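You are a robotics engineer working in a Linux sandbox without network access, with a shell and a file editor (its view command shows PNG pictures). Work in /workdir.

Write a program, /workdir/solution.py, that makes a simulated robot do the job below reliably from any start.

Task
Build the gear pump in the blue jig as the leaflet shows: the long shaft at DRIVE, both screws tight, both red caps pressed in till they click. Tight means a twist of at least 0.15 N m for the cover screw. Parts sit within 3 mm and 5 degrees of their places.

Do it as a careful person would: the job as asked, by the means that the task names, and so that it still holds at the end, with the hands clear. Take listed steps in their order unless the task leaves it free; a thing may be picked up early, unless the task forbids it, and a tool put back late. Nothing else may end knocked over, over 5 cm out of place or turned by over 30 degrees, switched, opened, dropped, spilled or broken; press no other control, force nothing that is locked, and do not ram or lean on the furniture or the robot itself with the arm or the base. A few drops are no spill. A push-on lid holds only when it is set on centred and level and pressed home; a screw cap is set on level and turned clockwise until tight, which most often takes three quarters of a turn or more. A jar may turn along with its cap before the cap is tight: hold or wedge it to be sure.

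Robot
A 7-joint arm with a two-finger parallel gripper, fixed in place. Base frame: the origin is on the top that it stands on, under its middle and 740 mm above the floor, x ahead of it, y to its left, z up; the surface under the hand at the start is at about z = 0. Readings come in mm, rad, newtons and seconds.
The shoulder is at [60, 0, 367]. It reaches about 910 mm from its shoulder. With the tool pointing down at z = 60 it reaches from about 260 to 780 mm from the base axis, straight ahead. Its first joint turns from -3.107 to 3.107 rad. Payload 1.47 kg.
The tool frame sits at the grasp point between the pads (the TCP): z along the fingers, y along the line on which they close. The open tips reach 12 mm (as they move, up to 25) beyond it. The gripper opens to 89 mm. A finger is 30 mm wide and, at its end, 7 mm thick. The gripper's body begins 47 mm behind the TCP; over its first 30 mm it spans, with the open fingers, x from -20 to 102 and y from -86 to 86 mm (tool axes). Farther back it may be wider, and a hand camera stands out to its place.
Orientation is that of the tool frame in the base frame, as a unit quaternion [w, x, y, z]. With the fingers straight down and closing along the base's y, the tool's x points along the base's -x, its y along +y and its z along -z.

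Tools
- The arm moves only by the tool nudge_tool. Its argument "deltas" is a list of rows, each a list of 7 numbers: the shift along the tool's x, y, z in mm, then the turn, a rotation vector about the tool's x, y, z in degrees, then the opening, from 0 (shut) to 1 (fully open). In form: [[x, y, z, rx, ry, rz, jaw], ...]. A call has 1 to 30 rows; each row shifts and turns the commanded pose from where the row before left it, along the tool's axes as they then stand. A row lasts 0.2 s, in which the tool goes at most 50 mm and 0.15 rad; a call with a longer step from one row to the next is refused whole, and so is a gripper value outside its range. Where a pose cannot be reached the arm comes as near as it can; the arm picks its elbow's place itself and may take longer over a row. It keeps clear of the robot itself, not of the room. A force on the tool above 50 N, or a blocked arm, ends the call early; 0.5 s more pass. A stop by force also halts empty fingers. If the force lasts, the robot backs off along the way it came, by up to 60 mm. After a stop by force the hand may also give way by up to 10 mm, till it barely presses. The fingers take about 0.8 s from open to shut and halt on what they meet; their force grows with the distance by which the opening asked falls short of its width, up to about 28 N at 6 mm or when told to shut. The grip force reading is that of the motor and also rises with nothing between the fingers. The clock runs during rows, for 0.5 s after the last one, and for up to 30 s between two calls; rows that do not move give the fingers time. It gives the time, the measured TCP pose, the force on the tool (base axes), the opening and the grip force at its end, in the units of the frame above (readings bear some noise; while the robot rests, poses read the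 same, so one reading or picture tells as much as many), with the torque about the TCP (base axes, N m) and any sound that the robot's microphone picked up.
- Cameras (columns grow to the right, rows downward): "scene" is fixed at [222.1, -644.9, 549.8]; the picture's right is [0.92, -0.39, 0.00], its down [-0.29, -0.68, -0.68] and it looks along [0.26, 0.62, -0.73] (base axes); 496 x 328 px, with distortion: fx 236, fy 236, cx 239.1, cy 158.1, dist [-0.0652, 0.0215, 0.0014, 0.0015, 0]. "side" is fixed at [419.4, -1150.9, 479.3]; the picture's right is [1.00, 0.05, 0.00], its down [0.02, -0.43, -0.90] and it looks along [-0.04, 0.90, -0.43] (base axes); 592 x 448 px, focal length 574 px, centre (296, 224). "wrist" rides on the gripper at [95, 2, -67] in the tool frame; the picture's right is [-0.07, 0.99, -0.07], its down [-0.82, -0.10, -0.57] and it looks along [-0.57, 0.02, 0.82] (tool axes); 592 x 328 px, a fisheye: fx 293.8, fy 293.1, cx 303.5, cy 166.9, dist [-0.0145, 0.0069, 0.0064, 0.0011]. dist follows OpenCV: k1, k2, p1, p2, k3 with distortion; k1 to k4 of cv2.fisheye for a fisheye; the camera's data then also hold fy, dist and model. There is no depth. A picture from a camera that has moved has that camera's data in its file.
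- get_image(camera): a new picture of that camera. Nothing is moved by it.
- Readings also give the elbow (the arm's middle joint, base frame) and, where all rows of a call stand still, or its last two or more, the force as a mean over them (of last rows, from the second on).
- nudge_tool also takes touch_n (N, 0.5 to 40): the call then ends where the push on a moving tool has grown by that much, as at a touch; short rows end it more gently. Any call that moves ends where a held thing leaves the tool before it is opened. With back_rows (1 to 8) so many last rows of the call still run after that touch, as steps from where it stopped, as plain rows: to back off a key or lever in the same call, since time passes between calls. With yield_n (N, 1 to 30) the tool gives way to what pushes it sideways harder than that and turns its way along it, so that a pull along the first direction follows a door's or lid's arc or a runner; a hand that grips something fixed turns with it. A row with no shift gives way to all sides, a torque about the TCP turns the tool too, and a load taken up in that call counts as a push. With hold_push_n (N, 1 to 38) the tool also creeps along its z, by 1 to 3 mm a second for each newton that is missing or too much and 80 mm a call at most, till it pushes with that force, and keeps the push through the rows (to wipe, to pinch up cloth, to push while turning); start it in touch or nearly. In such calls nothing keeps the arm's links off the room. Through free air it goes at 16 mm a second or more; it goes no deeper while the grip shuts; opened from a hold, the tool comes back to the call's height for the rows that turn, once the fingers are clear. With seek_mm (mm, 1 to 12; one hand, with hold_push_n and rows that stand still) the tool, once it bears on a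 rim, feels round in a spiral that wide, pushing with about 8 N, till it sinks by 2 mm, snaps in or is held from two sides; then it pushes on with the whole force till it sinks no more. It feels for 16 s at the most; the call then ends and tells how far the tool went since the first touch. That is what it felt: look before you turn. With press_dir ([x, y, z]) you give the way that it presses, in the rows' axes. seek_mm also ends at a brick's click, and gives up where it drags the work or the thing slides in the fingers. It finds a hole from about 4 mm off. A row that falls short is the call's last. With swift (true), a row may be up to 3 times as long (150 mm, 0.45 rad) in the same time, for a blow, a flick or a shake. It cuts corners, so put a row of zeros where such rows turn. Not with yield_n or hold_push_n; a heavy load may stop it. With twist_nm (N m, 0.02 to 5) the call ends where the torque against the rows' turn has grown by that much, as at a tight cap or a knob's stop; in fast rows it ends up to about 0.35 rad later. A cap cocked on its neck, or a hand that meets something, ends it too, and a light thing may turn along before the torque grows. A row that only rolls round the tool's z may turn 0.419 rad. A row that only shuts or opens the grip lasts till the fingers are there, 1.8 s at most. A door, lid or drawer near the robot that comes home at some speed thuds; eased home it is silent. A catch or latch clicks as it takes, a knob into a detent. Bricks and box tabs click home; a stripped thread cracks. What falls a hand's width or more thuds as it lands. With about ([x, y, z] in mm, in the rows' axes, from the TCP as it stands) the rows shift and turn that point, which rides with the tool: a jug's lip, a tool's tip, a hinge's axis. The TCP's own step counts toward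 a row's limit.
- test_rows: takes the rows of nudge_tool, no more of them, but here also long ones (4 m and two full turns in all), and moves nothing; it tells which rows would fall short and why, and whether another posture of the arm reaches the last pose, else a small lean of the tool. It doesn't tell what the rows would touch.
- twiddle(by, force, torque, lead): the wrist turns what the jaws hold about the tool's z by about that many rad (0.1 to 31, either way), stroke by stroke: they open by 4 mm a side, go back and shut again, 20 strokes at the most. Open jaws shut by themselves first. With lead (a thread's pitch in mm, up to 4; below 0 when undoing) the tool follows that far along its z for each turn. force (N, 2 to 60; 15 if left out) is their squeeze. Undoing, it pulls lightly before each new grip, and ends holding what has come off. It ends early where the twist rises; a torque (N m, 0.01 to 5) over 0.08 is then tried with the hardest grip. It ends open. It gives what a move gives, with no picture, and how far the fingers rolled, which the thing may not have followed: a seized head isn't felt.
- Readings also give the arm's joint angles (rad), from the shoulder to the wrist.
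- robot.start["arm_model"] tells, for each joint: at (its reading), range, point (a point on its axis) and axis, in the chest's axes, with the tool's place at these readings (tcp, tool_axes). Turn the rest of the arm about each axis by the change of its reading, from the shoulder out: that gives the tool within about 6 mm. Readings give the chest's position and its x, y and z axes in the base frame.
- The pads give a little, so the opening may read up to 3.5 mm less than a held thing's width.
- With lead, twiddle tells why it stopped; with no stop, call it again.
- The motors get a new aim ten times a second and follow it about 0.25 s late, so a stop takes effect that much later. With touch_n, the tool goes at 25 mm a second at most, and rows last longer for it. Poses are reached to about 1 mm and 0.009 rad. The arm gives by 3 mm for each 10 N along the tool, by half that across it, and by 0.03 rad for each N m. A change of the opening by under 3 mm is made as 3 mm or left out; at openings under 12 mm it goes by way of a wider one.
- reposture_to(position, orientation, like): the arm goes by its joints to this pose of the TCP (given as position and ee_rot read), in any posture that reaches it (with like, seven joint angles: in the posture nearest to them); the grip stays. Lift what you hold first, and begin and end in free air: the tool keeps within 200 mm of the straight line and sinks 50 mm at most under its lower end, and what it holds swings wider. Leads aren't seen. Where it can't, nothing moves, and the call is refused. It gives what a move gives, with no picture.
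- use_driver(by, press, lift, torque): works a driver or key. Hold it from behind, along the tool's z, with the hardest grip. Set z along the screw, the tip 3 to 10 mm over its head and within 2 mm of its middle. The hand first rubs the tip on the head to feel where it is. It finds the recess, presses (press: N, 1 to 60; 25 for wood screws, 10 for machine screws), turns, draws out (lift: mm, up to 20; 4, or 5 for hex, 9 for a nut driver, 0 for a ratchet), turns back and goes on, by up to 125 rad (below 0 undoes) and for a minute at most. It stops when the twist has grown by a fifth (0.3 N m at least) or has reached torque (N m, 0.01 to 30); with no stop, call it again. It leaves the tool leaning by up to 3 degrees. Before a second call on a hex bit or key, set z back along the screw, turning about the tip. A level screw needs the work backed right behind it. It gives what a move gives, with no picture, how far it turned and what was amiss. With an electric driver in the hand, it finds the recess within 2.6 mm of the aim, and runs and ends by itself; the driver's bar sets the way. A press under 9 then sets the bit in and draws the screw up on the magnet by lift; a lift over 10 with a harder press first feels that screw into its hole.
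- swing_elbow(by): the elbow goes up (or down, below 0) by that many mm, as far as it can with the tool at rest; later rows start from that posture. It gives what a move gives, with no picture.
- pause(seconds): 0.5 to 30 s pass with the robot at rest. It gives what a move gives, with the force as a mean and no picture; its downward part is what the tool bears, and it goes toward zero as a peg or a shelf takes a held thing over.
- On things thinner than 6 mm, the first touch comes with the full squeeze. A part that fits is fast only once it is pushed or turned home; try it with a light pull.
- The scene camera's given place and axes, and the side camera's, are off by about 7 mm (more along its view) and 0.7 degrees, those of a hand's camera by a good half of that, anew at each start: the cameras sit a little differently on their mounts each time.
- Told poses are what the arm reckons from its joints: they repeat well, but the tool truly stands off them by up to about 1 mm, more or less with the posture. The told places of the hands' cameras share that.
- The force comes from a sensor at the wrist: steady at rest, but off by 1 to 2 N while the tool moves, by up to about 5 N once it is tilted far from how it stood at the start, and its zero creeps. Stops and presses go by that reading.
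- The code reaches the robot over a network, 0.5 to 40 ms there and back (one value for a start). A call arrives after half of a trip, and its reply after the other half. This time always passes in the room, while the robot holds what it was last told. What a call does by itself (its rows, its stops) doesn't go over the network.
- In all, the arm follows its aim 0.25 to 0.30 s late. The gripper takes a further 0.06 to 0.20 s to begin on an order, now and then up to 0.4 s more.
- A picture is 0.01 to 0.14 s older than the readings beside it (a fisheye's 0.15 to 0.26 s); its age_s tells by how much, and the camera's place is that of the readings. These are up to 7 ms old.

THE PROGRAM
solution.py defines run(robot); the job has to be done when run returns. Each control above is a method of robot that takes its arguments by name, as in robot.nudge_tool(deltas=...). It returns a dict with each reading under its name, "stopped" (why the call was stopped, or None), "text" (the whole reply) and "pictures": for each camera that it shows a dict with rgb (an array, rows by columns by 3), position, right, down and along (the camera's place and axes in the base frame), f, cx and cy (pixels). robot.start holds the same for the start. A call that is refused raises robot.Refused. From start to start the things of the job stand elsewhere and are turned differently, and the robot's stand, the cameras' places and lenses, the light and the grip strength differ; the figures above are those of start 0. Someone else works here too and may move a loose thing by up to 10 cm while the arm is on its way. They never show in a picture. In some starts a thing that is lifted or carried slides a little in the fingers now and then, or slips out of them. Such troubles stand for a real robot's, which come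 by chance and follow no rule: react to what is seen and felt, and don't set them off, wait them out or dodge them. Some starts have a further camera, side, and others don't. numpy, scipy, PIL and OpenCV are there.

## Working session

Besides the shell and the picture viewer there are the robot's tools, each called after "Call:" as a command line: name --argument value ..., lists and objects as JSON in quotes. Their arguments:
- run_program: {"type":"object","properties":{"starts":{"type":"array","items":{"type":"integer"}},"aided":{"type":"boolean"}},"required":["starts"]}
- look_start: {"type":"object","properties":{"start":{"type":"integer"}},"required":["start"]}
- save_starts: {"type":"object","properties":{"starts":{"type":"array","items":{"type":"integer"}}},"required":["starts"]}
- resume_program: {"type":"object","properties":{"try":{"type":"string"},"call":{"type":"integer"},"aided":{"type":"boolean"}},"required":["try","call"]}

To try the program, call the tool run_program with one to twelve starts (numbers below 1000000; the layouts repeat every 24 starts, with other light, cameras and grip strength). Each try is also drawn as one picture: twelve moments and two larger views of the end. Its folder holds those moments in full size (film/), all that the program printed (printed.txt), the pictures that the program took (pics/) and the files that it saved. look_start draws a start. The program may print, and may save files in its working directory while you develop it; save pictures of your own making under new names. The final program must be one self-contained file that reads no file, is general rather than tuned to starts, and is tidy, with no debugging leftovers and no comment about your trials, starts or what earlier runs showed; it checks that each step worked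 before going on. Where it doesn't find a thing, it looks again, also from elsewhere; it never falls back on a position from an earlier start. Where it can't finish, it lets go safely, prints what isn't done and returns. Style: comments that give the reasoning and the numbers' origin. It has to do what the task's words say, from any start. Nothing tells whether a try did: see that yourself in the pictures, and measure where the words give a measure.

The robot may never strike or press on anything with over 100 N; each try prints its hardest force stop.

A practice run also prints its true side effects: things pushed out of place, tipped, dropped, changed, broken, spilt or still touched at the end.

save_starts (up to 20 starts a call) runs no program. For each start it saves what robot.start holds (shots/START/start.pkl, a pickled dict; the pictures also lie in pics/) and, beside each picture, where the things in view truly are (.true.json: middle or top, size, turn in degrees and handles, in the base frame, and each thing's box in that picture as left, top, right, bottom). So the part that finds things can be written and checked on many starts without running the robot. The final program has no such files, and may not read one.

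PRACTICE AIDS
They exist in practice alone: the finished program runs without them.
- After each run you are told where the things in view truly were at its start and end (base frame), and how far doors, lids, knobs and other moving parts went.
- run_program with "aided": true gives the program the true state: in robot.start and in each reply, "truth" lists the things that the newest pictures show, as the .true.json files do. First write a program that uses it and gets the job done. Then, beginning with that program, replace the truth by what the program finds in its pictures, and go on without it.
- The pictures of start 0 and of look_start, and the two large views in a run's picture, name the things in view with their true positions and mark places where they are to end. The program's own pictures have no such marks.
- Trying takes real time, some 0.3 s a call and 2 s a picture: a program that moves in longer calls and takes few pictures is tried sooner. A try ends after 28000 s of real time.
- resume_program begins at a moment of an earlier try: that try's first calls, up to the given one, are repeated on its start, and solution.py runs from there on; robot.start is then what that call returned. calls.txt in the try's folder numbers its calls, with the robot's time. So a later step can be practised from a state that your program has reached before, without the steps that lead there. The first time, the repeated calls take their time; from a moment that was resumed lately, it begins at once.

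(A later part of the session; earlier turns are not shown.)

View /workdir/v/a97.png

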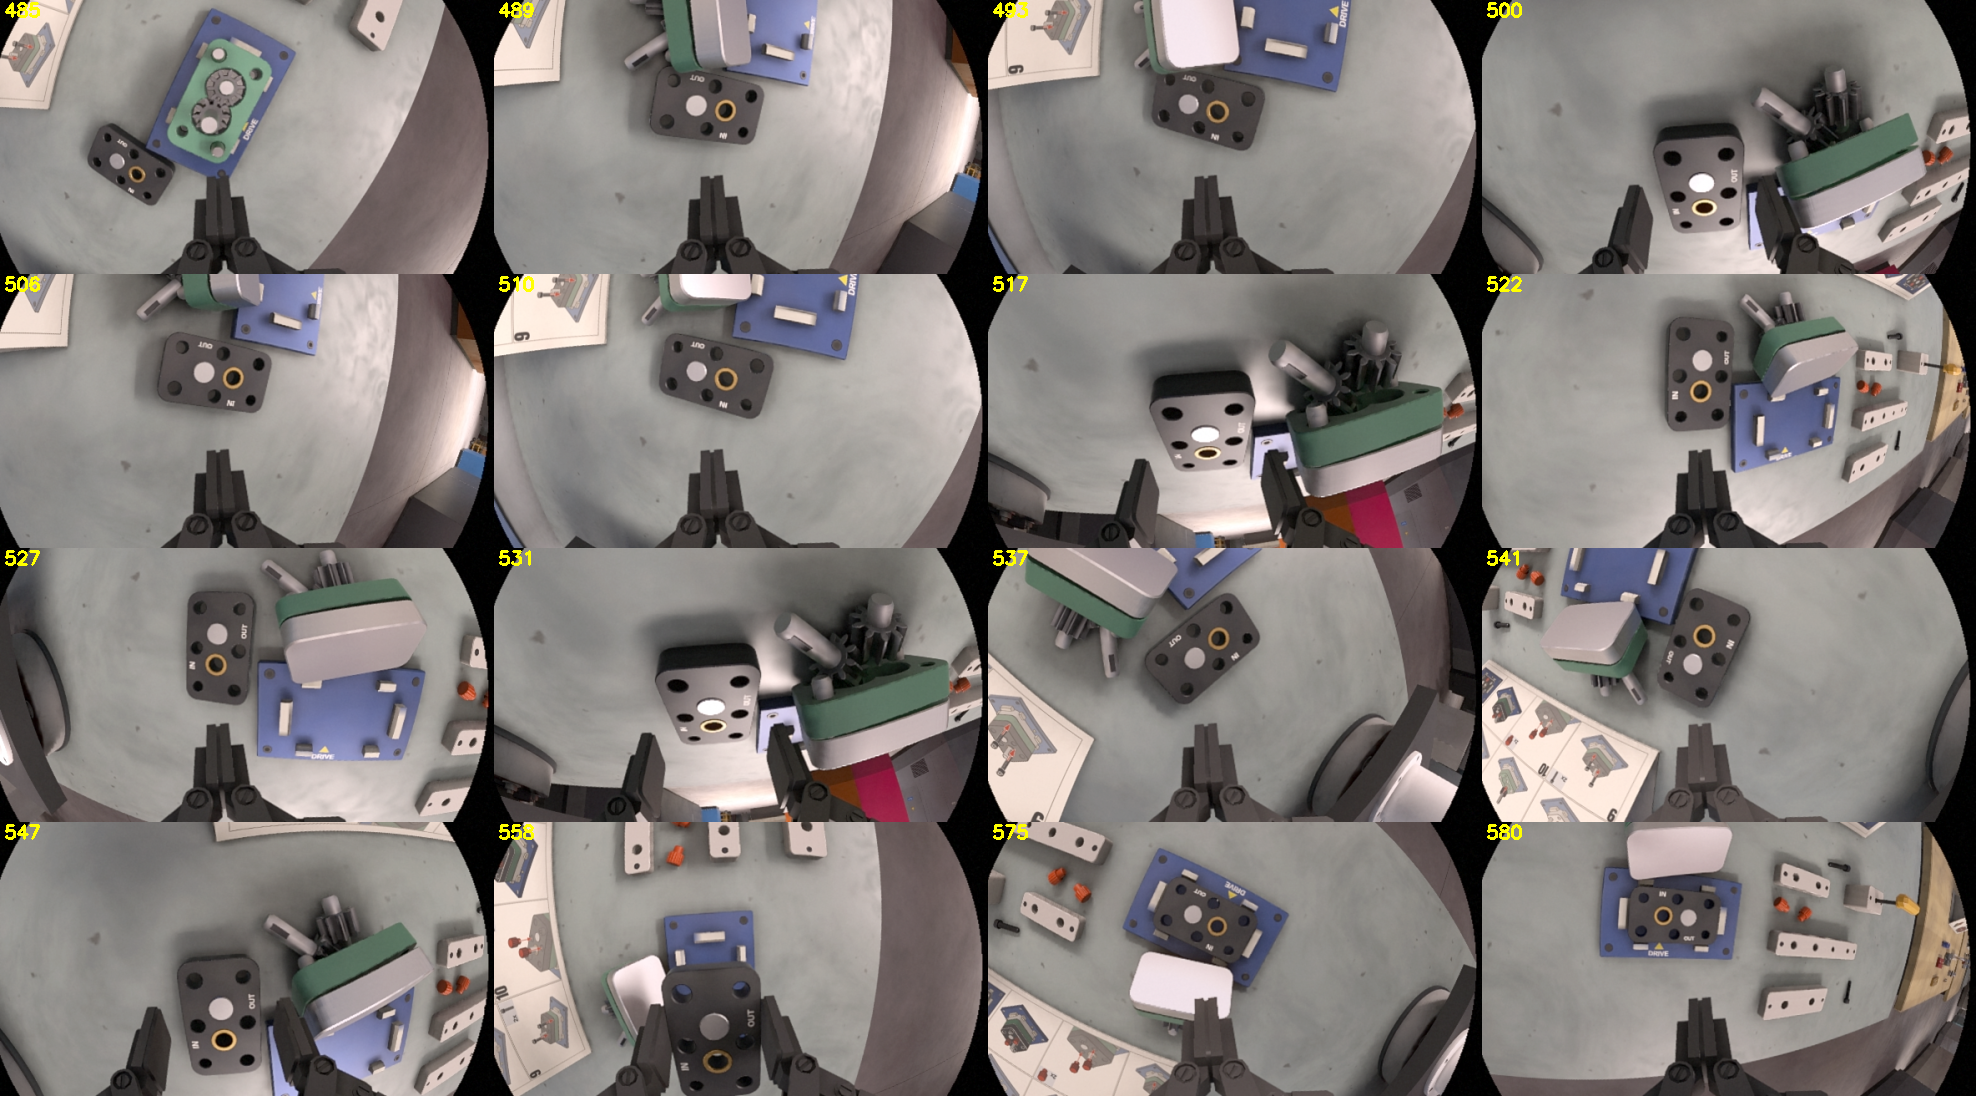

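View /workdir/v/a109.png

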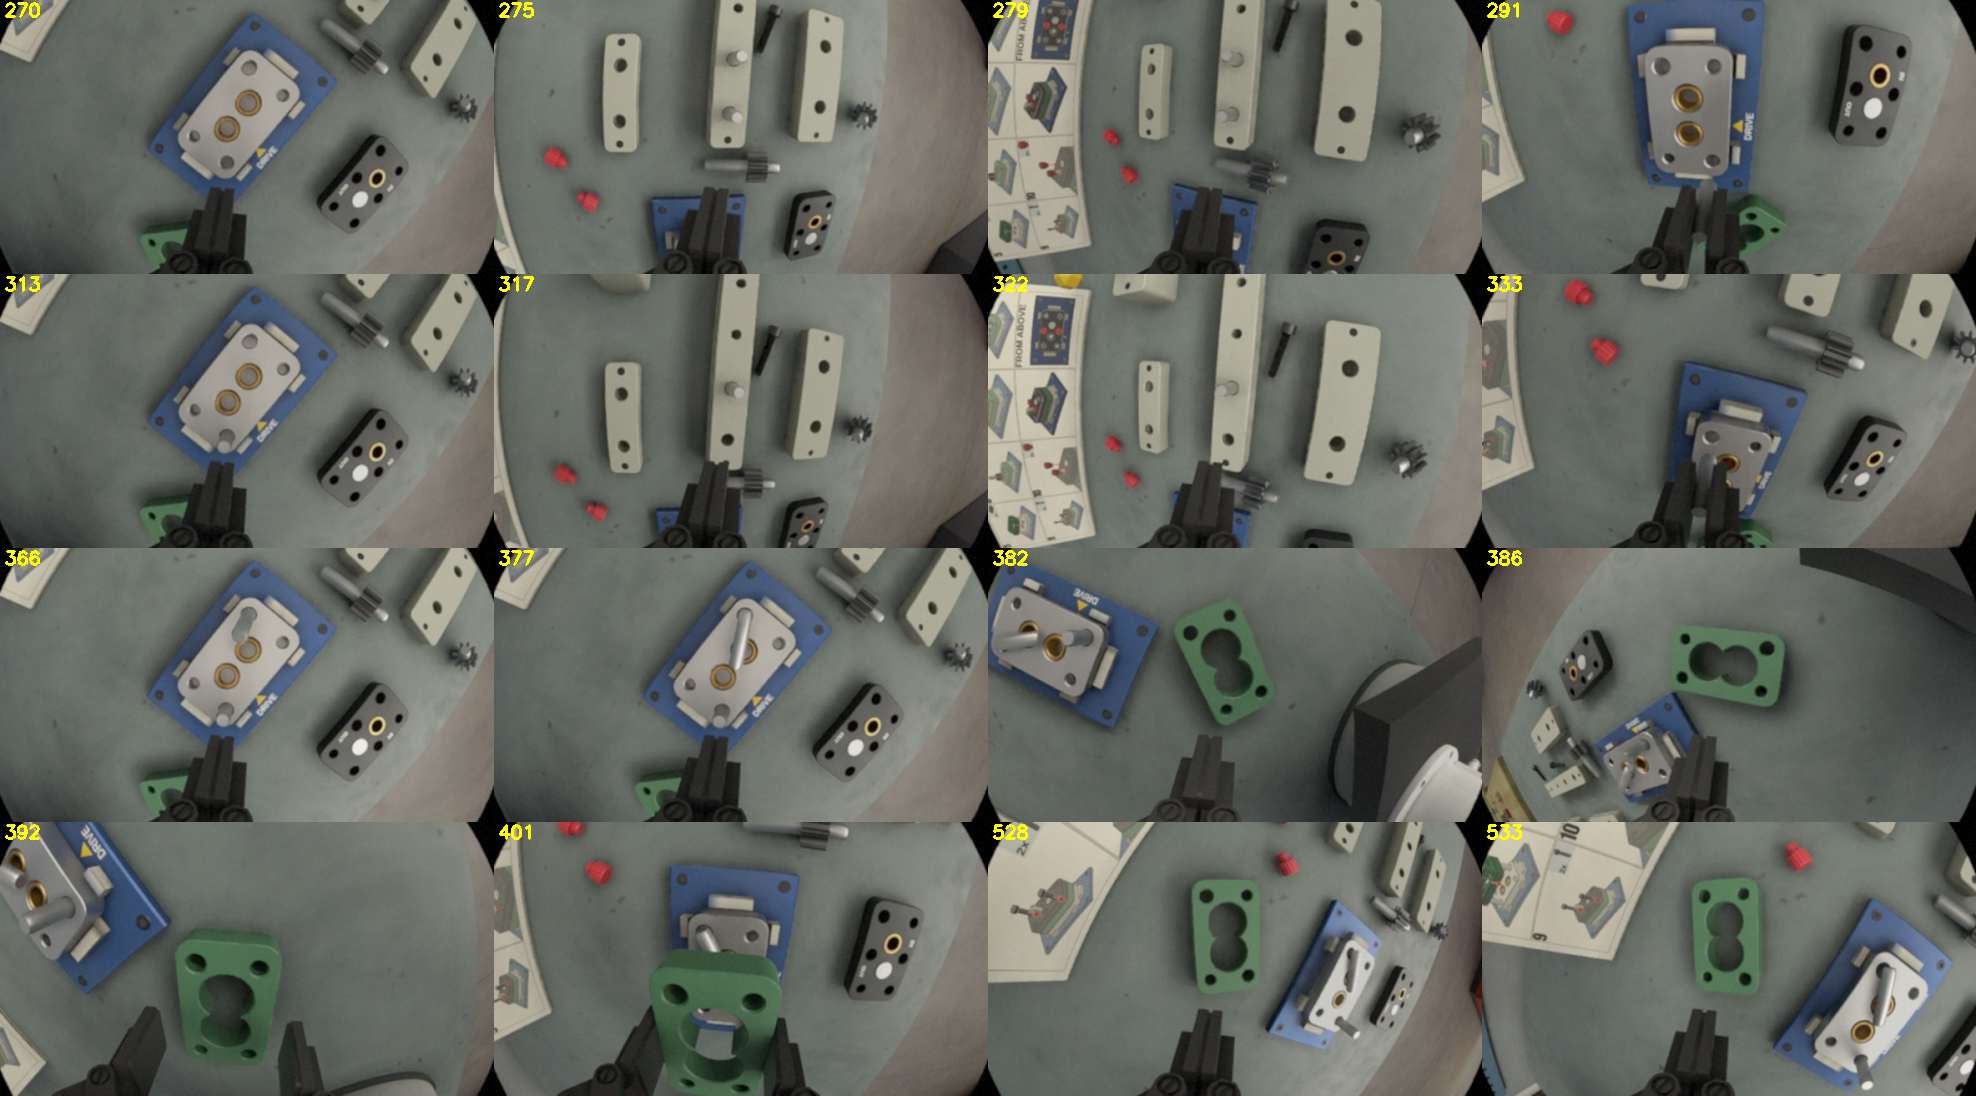

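```bash
cd /workdir; cat src/06_bench.py src/07_looking.py
```

```text
# ---------------------------------------------------------------------------------------------
# What is known about the bench
# ---------------------------------------------------------------------------------------------

# The plainest come first: what has been recognised is blanked for the rest. The two gears can be
# taken for each other, so they are decided together.
SEARCH_ORDER = [(KEY,), (COVER,), (HOUSING,), (END_PLATE,), (CAP,), (BUSH,), (SCREW,), (DRIVE_GEAR, IDLER_GEAR),
                (DOWEL,)]


def grown(corners, margin):
    return corners + margin * sum(unit(corners - np.roll(corners, way, 0)) for way in (-1, 1))


class Part:
    def __init__(self, kind):
        self.kind = kind
        self.seen = None        # its last Sighting, while it lies loose
        self.laid = None        # its pose as it was put down, till it is looked at again
        self.seat = None        # its pose in the pump's frame, once it is in the pump
        self.where = None       # where its middle was last seen, put down or lost
        self.release = None     # the move with which it could be taken as it was let go
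        self.tries = 0
        self.doubted = self.pressed = False

    def is_near(self, centre):
        return self.where is not None and np.linalg.norm((self.where - centre)[:2]) < 60


class Bench:
    def __init__(self, jig, leaflet):
        self.jig = self.pump = jig
        self.leaflet = leaflet
        kinds = [END_PLATE, HOUSING, COVER, DRIVE_GEAR, IDLER_GEAR] + 2 * [BUSH, DOWEL, SCREW, CAP] + [KEY]
        self.parts = [Part(kind) for kind in kinds]
        self.key = self.parts[-1]
        self.misses = []        # sightings at which the jaws shut on nothing

    @property
    def top(self):
        """A frame on the bench top, under the jig."""
        return raised(self.jig, -JIG_THICKNESS)

    def frame_of(self, kind):
        """The frame in which such a part's seat is given."""
        return self.jig if kind is KEY else self.pump

    def fixtures(self):
        return [place(self.jig, corners) for corners in [JIG_OUTLINE, *JIG_STOPS, *RACKS, KEY_HOLDER]]

    def ledges(self):
        """Level tops onto which a part may fall, each as a frame and its half sizes."""
        tops = [(self.jig, corners) for corners in [JIG_OUTLINE, *RACKS, KEY_HOLDER]]
        slab = self.top_slab()
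        if slab:
            tops.append((self.pump @ slab.seat, Slab.OUTLINE + [0, 0, slab.kind.length]))
        return [(frame @ shift(*corners.mean(0)), *(np.ptp(corners, axis=0)[:2] / 2 + 30)) for frame, corners in tops]

    def ledge_edges(self):
        """The outlines of those things, and of the holes in them."""
        rims = [sides(corners * [1, 1, 0] + [0, 0, height], 0, 5) for corners in self.fixtures()
                for height in (corners[0, 2] - 0.5, self.top[2, 3])]
        rims += [loop(place(self.jig, circle(x, y, top, kind.sections[0, 2] + 0.5, 12)))
                 for kind, holes in RACK_HOLES.items() for x, y, _, top in holes]
        slab = self.top_slab()
        if slab:
            pose, marks = self.pump @ slab.seat, slab.kind.rims
            rims += [np.c_[place(pose, marks[:, :3]), marks[:, 3:] @ pose[:3, :3].T]]
            rims += [sides(place(pose, Slab.OUTLINE + [0, 0, height]), 0, 5) for height in (0, slab.kind.length)]
        return np.vstack(rims)

    def holes(self, kind):
        """Where such a part may stand in a hole, each as its spot and the height of the hole's mouth."""
        holes = [(self.jig, hole) for hole in RACK_HOLES.get(kind, [])]
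        if kind is CAP and self.top_slab() and self.top_slab().kind is COVER:
            taken = [part.seat[1, 3] for part in self.parts if part.kind is CAP and part.seat is not None]
            holes += [(self.pump, (x, y, 45.3, 52)) for x, y in PORTS if not np.isclose(y, taken).any()]
        return [(frame @ shift(x, y, bottom), frame[2, 3] + top) for frame, (x, y, bottom, top) in holes]

    def pose_of(self, part):
        """Where the part is, or None if it is lost."""
        if part.seen:
            return part.seen.pose
        return part.laid if part.seat is None else self.pump @ part.seat

    def part_obstacles(self, parts):
        poses = [self.pose_of(part) for part in parts]
        return [points for part, pose in zip(parts, poses) if pose is not None for points in part.kind.obstacles(pose)]

    def room(self, without=None):
        # The leaflet is a flight of steps up its slope; its prop reaches 195 mm back.
        leaflet = [place(self.leaflet, rectangle(-214, 214, y, 195, min(268, (y + 9) * np.tan(np.radians(62)))))
                   for y in range(-3, 140, 6)]
        parts = self.part_obstacles([part for part in self.parts if part is not without])
        if not (without and without.kind is KEY):       # the key is tall, so its place is shunned even unseen
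            parts.append(place(self.jig, KEY_HANDLE))
        lost = [part.kind.length for part in self.parts if not part.seen and part.seat is None and part is not without]
        return HeightMap(self.top[2, 3], STAND + self.fixtures() + [place(self.jig, BACK_PANEL)] + leaflet + parts,
                         unseen=self.jig[2, 3] + max(lost, default=-np.inf))

    def prepare(self, view):
        """Blanks the leaflet, whose drawings look like parts, and learns the colours."""
        view.blank(place(self.leaflet, LEAFLET * 1.03 - [0, 4, 0]))
        points = place(self.top, block((-330, 480), (-215, 260), (0.5, 0.5), 10))
        view.learn_materials(points[self.room().above(points, 8) > 0])
        return view

    def top_slab(self):
        return max((part for part in self.parts if part.seat is not None and isinstance(part.kind, Slab)),
                   key=lambda part: part.seat[2, 3], default=None)

    def find_pump(self, views):
        """The pump can shift by a millimetre in the jig. Tells whether its top was made out."""
        slab = self.top_slab()
        seen = Sighting(views, slab.kind, self.pump @ slab.seat, reaches=(6, 3, 1.5))
        pump = seen.fitted @ inverse(slab.seat)
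        found = seen.quality > 0.4 and np.abs(untwist(inverse(self.jig) @ pump)).max() < 4
        if found:
            self.pump = raised(pump, self.jig[2, 3] - pump[2, 3])
        return found

    def recognise(self, views, parts, frame, half_x, half_y):
        """Looks for these loose parts in a patch of the bench. Those that are not there count as lost."""
        for part in parts:
            part.seen = part.laid = None
        views = [view.copy() for view in views]
        for view in views if frame[2, 3] > self.top[2, 3] + 1 else []:
            view.strike_out(self.ledge_edges())     # a bright corner looks much like a dowel
        rest = [view.copy() for view in views]
        for view, corners in itertools.product(rest, self.fixtures()):
            for drop in np.arange(0, corners[0, 2] - frame[2, 3] - 0.5, 3):
                view.blank(grown(corners, 1.5) - [0, 0, drop])
        plan = Plan(rest, frame, half_x, half_y)
        for kinds in SEARCH_ORDER:
            wanted = [part for part in parts if part.kind in kinds]
            if not wanted:
                continue
            for view, points in itertools.product(rest, self.part_obstacles(self.parts)):
                if points[:, 2].max() > frame[2, 3] + 1:
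                    view.cover(np.maximum(points, [-np.inf, -np.inf, frame[2, 3]]), 2)
            for view, points in itertools.product(views, self.part_obstacles([self.key])):
                view.cover(points, 2)       # it may hide what stands in the racks
            options = {kind: self.sightings(kind, views, plan) for kind in {part.kind for part in wanted}}
            choices = [choice for choice in itertools.product(*[options[part.kind] + [None] for part in wanted])
                       if not any(a and b and a.overlaps(b) for a, b in itertools.combinations(choice, 2))]
            best = max(choices, key=lambda choice: sum(seen.evidence for seen in choice if seen))
            for part, seen in zip(wanted, best):
                part.seen, part.where = seen, seen.middle if seen else part.where

    def recognise_on_ledges(self, views, part):
        found, where = [], part.where
        for patch in self.ledges():
            self.recognise(views, [part], *patch)
            found += filter(None, [part.seen])
        part.seen = max(found, key=lambda seen: seen.evidence, default=None)
        part.where = part.seen.middle if part.seen else where

    def sightings(self, kind, views, plan):
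        """Whatever looks like this kind of part, on the bench top or in its rack."""
        x, y = np.meshgrid(plan.xs, plan.ys)
        free = np.abs(self.room().above(place(plan.frame, np.stack([x, y, 0 * x], -1)), 2, OVERHANG)) < 1
        guesses = [(False, spot, tilt, -np.inf) for tilt in kind.rests for spot in plan.search(kind, tilt, free, 3)]
        for spot, mouth in self.holes(kind):
            if (np.abs(point(inverse(plan.frame) @ spot)[:2]) < [plan.xs[-1], plan.ys[-1]]).all():
                guesses += [(True, spot @ spin("z", yaw), 0, mouth) for yaw in kind.yaws(0)[::2]]
        found = []
        for racked, spot, tilt, floor in guesses:
            middle = point(spot @ kind.resting(tilt), z=kind.length / 2)
            near = [view.tinted(kind.material) for view in nearest_views(views if racked else plan.views, middle)]
            if near:
                # The key leans in its holder, by up to 5 mm at the handle.
                found.append(Sighting(near, kind, spot, tilt, floor, (12, 7) * (kind is KEY) + (4, 2.5, 1.5)))
                # A chance match is unlikely in one given hole, but the bench's bright edge is like a lying dowel.
                found[-1].evidence += 1 if racked else -0.7 * (kind is DOWEL and middle[2] < self.jig[2, 3])
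        # Lying flat, a slab gives about 14 and the key 10.
        if (isinstance(kind, (Slab, Key)) and plan.frame[2, 3] < self.jig[2, 3] - 1
                and all(seen.evidence < (7 if kind is KEY else 10) for seen in found)):
            found += self.propped(kind, views, plan)
        return [seen for seen in found if seen.evidence > 1.3
                and sum(miss.kind is kind and np.linalg.norm(miss.middle - seen.middle) < 4 for miss in self.misses) < 2
                and not any(part.seen and part.seen.overlaps(seen) for part in self.parts)]

    def propped(self, kind, views, plan):
        """Whatever looks like this slab or the key at any slant, from the bench top up to the pump's height."""
        views, found = [view.copy() for view in views], []
        for view in views:
            view.strike_out(self.ledge_edges())
            for points in self.part_obstacles([part for part in self.parts if part.seen]):
                view.cover(points)
        for height in range(5, 70, 12):
            level = Plan(views, raised(plan.frame, height), -plan.xs[0], -plan.ys[0])
            guesses = list(level.search(kind, 180 * (kind is KEY), np.ones((len(plan.ys), len(plan.xs))), 1))
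            if kind is KEY and guesses:     # that has found its handle, about which the shaft may stand at any angle
                tilts = np.outer((1, -1), range(70, 150, 12)).ravel()
                guesses = raised(guesses[0], kind.length - Key.HANDLE) @ spin("y", tilts) @ shift(0, 0, -Key.HANDLE)
            for guess in guesses:
                near = [view.tinted(kind.material) for view in nearest_views(views, point(guess, z=kind.length))]
                found += [Propped(near, kind, guess, plan.frame)] if near else []
        return [seen for seen in found if seen.quality > 0.55]


# ---------------------------------------------------------------------------------------------
# Looking around
# ---------------------------------------------------------------------------------------------

class Eye:
    """Takes the wrist camera to where it can see, and keeps the bench up to date."""

    def __init__(self, arm):
        self.arm = arm
        self.mount = np.eye(4)      # the camera's true pose in the frame of its told one
        self.bench = None
        self.shut_view = View(arm.robot.start["pictures"]["wrist"])     # the last one with shut jaws
        self.camera = inverse(arm.pose) @ self.shut_view.told

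    def picture(self):
        self.arm.run([self.arm.row()])      # a picture is up to 0.26 s old, so the arm must have been still
        picture = self.arm.robot.get_image(camera="wrist")["pictures"]["wrist"]
        view = View(picture, self.mount, (self.arm.pose, self.arm.width))
        if self.arm.width < 1:
            self.shut_view = view.copy()
        return self.bench.prepare(view) if self.bench else view

    def aims(self, target, distance, turn=0, lean=-15, roll=0, angle=22):
        """Tool poses that show the target, and how far each is from the one asked for.

        The turn counts from the heading toward the shoulder, which keeps the last joint mid-range.
        The target is seen at that angle from the tool's z; the fingertips come into view at 46.
        """
        turns, leans, rolls, extra = combinations(range(-180, 180, 30), range(-24, 37, 12), (-15, 0, 15),
                                                  (0, 25, 50, 80, 120, 170))
        ray = point(spin("y", -angle), z=1)
        poses = (shift(*target) @ facing(bearing(self.arm.chain.shoulder - target) + turn + turns)
                 @ spin("x", roll + rolls) @ spin("y", -lean - leans)
                 @ shift(*(-point(self.camera) - ray * (distance + extra)[:, None]).T))
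        return poses, np.abs(turns) / 40 + np.abs(leans) / 9 + np.abs(rolls) / 9 + extra / 30

    def visit(self, room, poses, costs):
        """A picture from the cheapest of the poses that the arm can take, or None."""
        order = np.argsort(costs)
        high = place(poses, finger_points(0))[..., 2].min(1) > room.unseen + Arm.MARGIN
        order = order[(np.isfinite(costs) & high & self.arm.within_reach(poses))[order]]
        for k in order[:600]:
            if self.arm.headroom(room, poses[k], 0) > Arm.MARGIN and self.arm.posture_for(room, poses[k]) is not None:
                try:
                    self.arm.travel(room, poses[k], 0)
                    return self.picture()
                except NoWay:
                    continue
        return None

    def look(self, room, target, *aim):
        return self.visit(room, *self.aims(target, *aim))

    def find_jig(self):
        """The jig's rough pose, and a picture of it from high above."""
        unknown = HeightMap(268, STAND)     # so far, anything may be as tall as the leaflet
        pictures = self.arm.robot.start["pictures"].values()
        patches = [patch for picture in pictures for patch in blue_patches(View(picture))]
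        targets = [point(pose) for _, pose in sorted(patches, key=lambda patch: patch[0])[:3]]
        targets += [point(spin("z", angle), 450) for angle in (0, -45, 45, -90, 90)]
        for target in targets:
            view = self.look(unknown, target, 400, 0, -20)
            for misfit, pose in blue_patches(view) if view else []:
                marks = [mark_yellowness(view, pose @ spin("z", yaw)) for yaw in (0, 180)]
                if misfit < 0.45 and abs(marks[0] - marks[1]) > 0.4:
                    return pose @ spin("z", 180 * np.argmax(marks)), view
        raise CannotFinish("the jig was not found")

    def set_up(self):
        """Finds the jig, the leaflet and the parts."""
        self.bench, self.mount = None, np.eye(4)
        jig, view = self.find_jig()
        views = [view]
        for x in (0, 200, -200):
            views += filter(None, [self.look(HeightMap(268, STAND), point(jig, x, 130), 420, 0, -25)])
            leaflet, score = find_leaflet(views, raised(jig, -JIG_THICKNESS))
            if score > 0.3:
                break
        else:
            raise CannotFinish("the leaflet was not found, so the arm cannot keep clear of it")
        # The jig's height is still open by a centimetre, and no part stands higher than 68 mm.
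        room = HeightMap(80, Bench(raised(jig, 8), leaflet @ shift(0, -15, 8)).room().obstacles)
        aims = ((210, 100, -10, 0, 24), (230, 40, -32, 0, 16), (210, 0, -15, 12, 22), (210, -40, 8, 0, 26),
                (210, -110, -15, 0, 20))
        close = list(filter(None, [self.look(room, point(jig), *aim) for aim in aims]))
        jig = self.calibrate(close, JigModel([]), raised(jig, np.array([-7, 0, 7])), (20, 14, 10))
        self.bench = Bench(jig, self.place_leaflet(views + close, jig))
        height = self.feel_jig(jig)
        # The jig alone leaves its yaw open by a degree. The racks, seen from all over the bench, settle it.
        swept = self.sweep(*self.area, 0)
        jig = self.calibrate(close + swept, JigModel(RACKS, height), [jig], ())
        self.bench = Bench(jig, self.place_leaflet(views + close, jig))
        self.bench.recognise(swept, self.bench.parts, *self.area)

    def feel_jig(self, jig):
        """The height of the jig's top by touch. The pictures confuse it with the camera's own by up to 3 mm."""
        arm, room = self.arm, self.bench.room()
        tool = Planner(arm, room).touch(point(jig))
        arm.travel(room, raised(tool, 80), 0)
        arm.move(raised(tool, 15), step=20)
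        touched = arm.feel(raised(tool, -7), step=3)
        error = arm.height - tool[2, 3]
        arm.move(raised(tool, 80))
        if not touched or abs(error) > 5:
            raise Setback("the jig was not felt where it was seen")
        return jig[2, 3] + error

    def calibrate(self, views, model, guesses, reaches):
        """Returns the jig's pose and notes the camera's mount."""
        fits = [fit_edges(views, model, np.r_[point(jig), heading_of(jig), untwist(self.mount)],
                          [20, 20, 10, 5, 4, 4, 4, 0.6, 0.6, 0.6], reaches + (7, 4, 3, 2, 1.5)) for jig in guesses]
        values, share = max(fits, key=lambda fit: fit[1])
        if share < 0.65:        # a true fit finds nine tenths of the edges, a false one about half
            raise Setback("the pictures of the jig do not agree")
        self.mount = twist(values[4:])
        return model.poses(values, views[0])[0]

    def place_leaflet(self, views, jig):
        for view in views:
            view.pose = view.told @ self.mount
        return find_leaflet(views, raised(jig, -JIG_THICKNESS))[0]

    @property
    def area(self):
        """The patch of the bench that is searched for parts: its frame and its half sizes."""
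        return self.bench.top @ shift(70, 0, 0), 420, 290

    def shown(self, room, cameras, cells):
        """Which cells of the bench each camera pose would show steeply, with room for a whole part."""
        clear = cv2.erode(self.shut_view.clear, np.ones((45, 45)))
        shown = np.zeros((len(cameras), len(cells)), bool)
        for good, camera in zip(shown, cameras):
            rays = point(camera) - cells
            good[:] = (unit(rays)[:, 2] > 0.83) & (np.linalg.norm(rays, axis=1) < 400)
            good[good] = View.sample(clear, self.shut_view.project(cells[good], camera), cv2.INTER_NEAREST) > 0
            good[good] = ~room.hides(cells[good], point(camera))
        return shown

    def sweep(self, frame, half_x, half_y, turn):
        """Pictures of a patch of the bench, each from where it adds the most that has not been seen."""
        room = self.bench.room()
        safe = HeightMap(room.table + 70, room.obstacles)       # parts may stand anywhere
        cells = place(frame, block((-half_x + 25, half_x - 25), (-half_y + 25, half_y - 25), (8, 8), 22))
        cells = cells[room.above(cells, 5, OVERHANG) > 0]
        poses, costs = [], []
        for target in place(frame, block((-half_x + 70, half_x - 70), (-half_y + 70, half_y - 70), (0, 0), 70)):
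            turns, leans = combinations(range(-180, 180, 45), (-28, -14, 0))
            hands = facing(bearing(self.arm.chain.shoulder - target) + turn + turns, leans)
            poses.append(shift(*target) @ hands @ shift(*-point(self.camera) - point(spin("y", -28), z=285)))
            costs.append(np.abs(turns) / 300)
        poses, costs = np.concatenate(poses), np.concatenate(costs)
        shown = self.shown(room, poses @ self.camera, cells)
        views, unseen = [], np.ones(len(cells), bool)
        for _ in range(16):
            gains = shown[:, unseen].sum(1)
            way = np.linalg.norm(point(poses) - point(self.arm.pose), axis=1) / 500
            view = self.visit(safe, poses, np.where(gains > 3, costs + way - np.log(gains + 1), np.inf))
            if view is None:
                break
            views.append(view)
            unseen &= ~self.shown(room, (self.arm.pose @ self.camera)[None], cells)[0]
        return views

    def loose_parts(self):
        return [part for part in self.bench.parts if part.seat is None]

    def survey(self, turn):
        """Finds all the loose parts anew."""
        self.bench.recognise(self.sweep(*self.area, turn), self.loose_parts(), *self.area)

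    def lost_parts(self):
        return [part for part in self.loose_parts() if not part.seen]

    def search_near(self, centre, views):
        """Looks for lost parts round a point: on the bench top, and on whatever they may have fallen onto."""
        bench, half = self.bench, 170
        frame = shift(*centre[:2], bench.top[2, 3])
        missed = [part for part in self.lost_parts() if part.is_near(centre)]
        for part in missed:
            part.where = None
        views = views + self.sweep(frame, half, half, 0)
        bench.recognise(views, self.lost_parts(), frame, half, half)
        for part in self.lost_parts():
            if part.kind in [other.kind for other in missed]:
                bench.recognise_on_ledges(views, part)

    def find(self, kind):
        """A loose part of this kind, just seen from close by, as are its neighbours."""
        bench, turns = self.bench, [0, 70, -70]
        holes = [point(spot, z=kind.length / 2) for spot, _ in bench.holes(kind)]
        parts = [part for part in self.loose_parts() if part.kind is kind]
        for _ in range(14):
            known = [part for part in parts if part.where is not None]
            if not known:
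                if holes:
                    parts[0].where = holes.pop()
                elif turns:
                    self.survey(turns.pop(0))
                continue
            # Of two alike, one on the pump goes first, then one that stands, unless it has already given trouble.
            target = min(known, key=lambda part: part.tries // 3 - 2 * part.is_near(point(bench.pump))
                         + 0.5 * bool(part.seen and part.seen.tilt > 20)
                         + np.linalg.norm(part.where - point(self.arm.pose)) / 3000)
            target.tries += 1
            centre = target.where
            near = [part for part in self.loose_parts() if part.is_near(centre)]
            views = self.close_views(centre + [0, 0, 5], bench.room(target))
            if not views:
                target.seen = target.where = None
                continue
            levels = defaultdict(list)
            for part in near:
                lies = part.seen and part.seen.floor == -np.inf
                levels[round(part.seen.spot[2, 3] - bench.top[2, 3]) if lies else 0].append(part)
            for level, group in levels.items():
                bench.recognise(views, group, shift(*centre[:2], bench.top[2, 3] + level), 100, 100)
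            found = [part for part in near
                     if part.kind is kind and part.seen and np.linalg.norm(part.where - centre) < 25]
            if any(not part.seen for part in near):
                self.search_near(centre, views)
            if found:
                return min(found, key=lambda part: np.linalg.norm(part.where - centre))
        raise CannotFinish(f"no {kind.name} was found")

    def inspect(self, part):
        """Looks down on the pump, notes how it now lies and tells whether the part shows in its seat."""
        bench, slab = self.bench, self.bench.top_slab()
        top = point(bench.pump @ slab.seat, z=slab.kind.length)
        turn = np.clip(wrap(heading_of(self.arm.pose) - bearing(self.arm.chain.shoulder - top)), -60, 60)
        view = self.look(bench.room(), top, 165, turn, -18)
        if not view:
            raise Setback("the camera cannot get over the pump")
        if not bench.find_pump([view]):
            if part is slab:
                return False
            raise Setback("the pump cannot be made out")
        if part is slab or part.kind in (DOWEL, SCREW):     # those two are better felt than seen
            return True
        spots = bench.pump @ shift(*point(part.seat)) @ spin("z", part.kind.yaws(0))
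        views = [view.tinted(part.kind.material)]
        seen = max((Sighting(views, part.kind, spot, 0, top[2] - 2, (2, 1.5)) for spot in spots),
                   key=lambda seen: seen.quality)
        part.seat = shift(*point(part.seat)) @ spin("z", heading_of(inverse(bench.pump) @ seen.pose))
        return seen.quality > 0.25

    def close_views(self, target, room):
        """Two pictures from close by, some 35 degrees apart, so that heights show too."""
        views, turn = [], self.arm.favour
        for roll in (-17, 17):
            poses, costs = self.aims(target, 175, turn, -15, roll)
            eyes = point(poses @ self.camera)
            costs += 5 * room.hides(target + circle(0, 0, 2, 9, 6), eyes[:, None]).mean(1)
            for view in views:
                apart = np.degrees(np.arccos(np.clip(unit(eyes - target) @ unit(view.eye - target), -1, 1)))
                costs += np.maximum(0, 28 - apart) / 4
            views += filter(None, [self.visit(self.bench.room(), poses, costs)])
            turn = heading_of(self.arm.pose) - bearing(self.arm.chain.shoulder - target)
        return views
```

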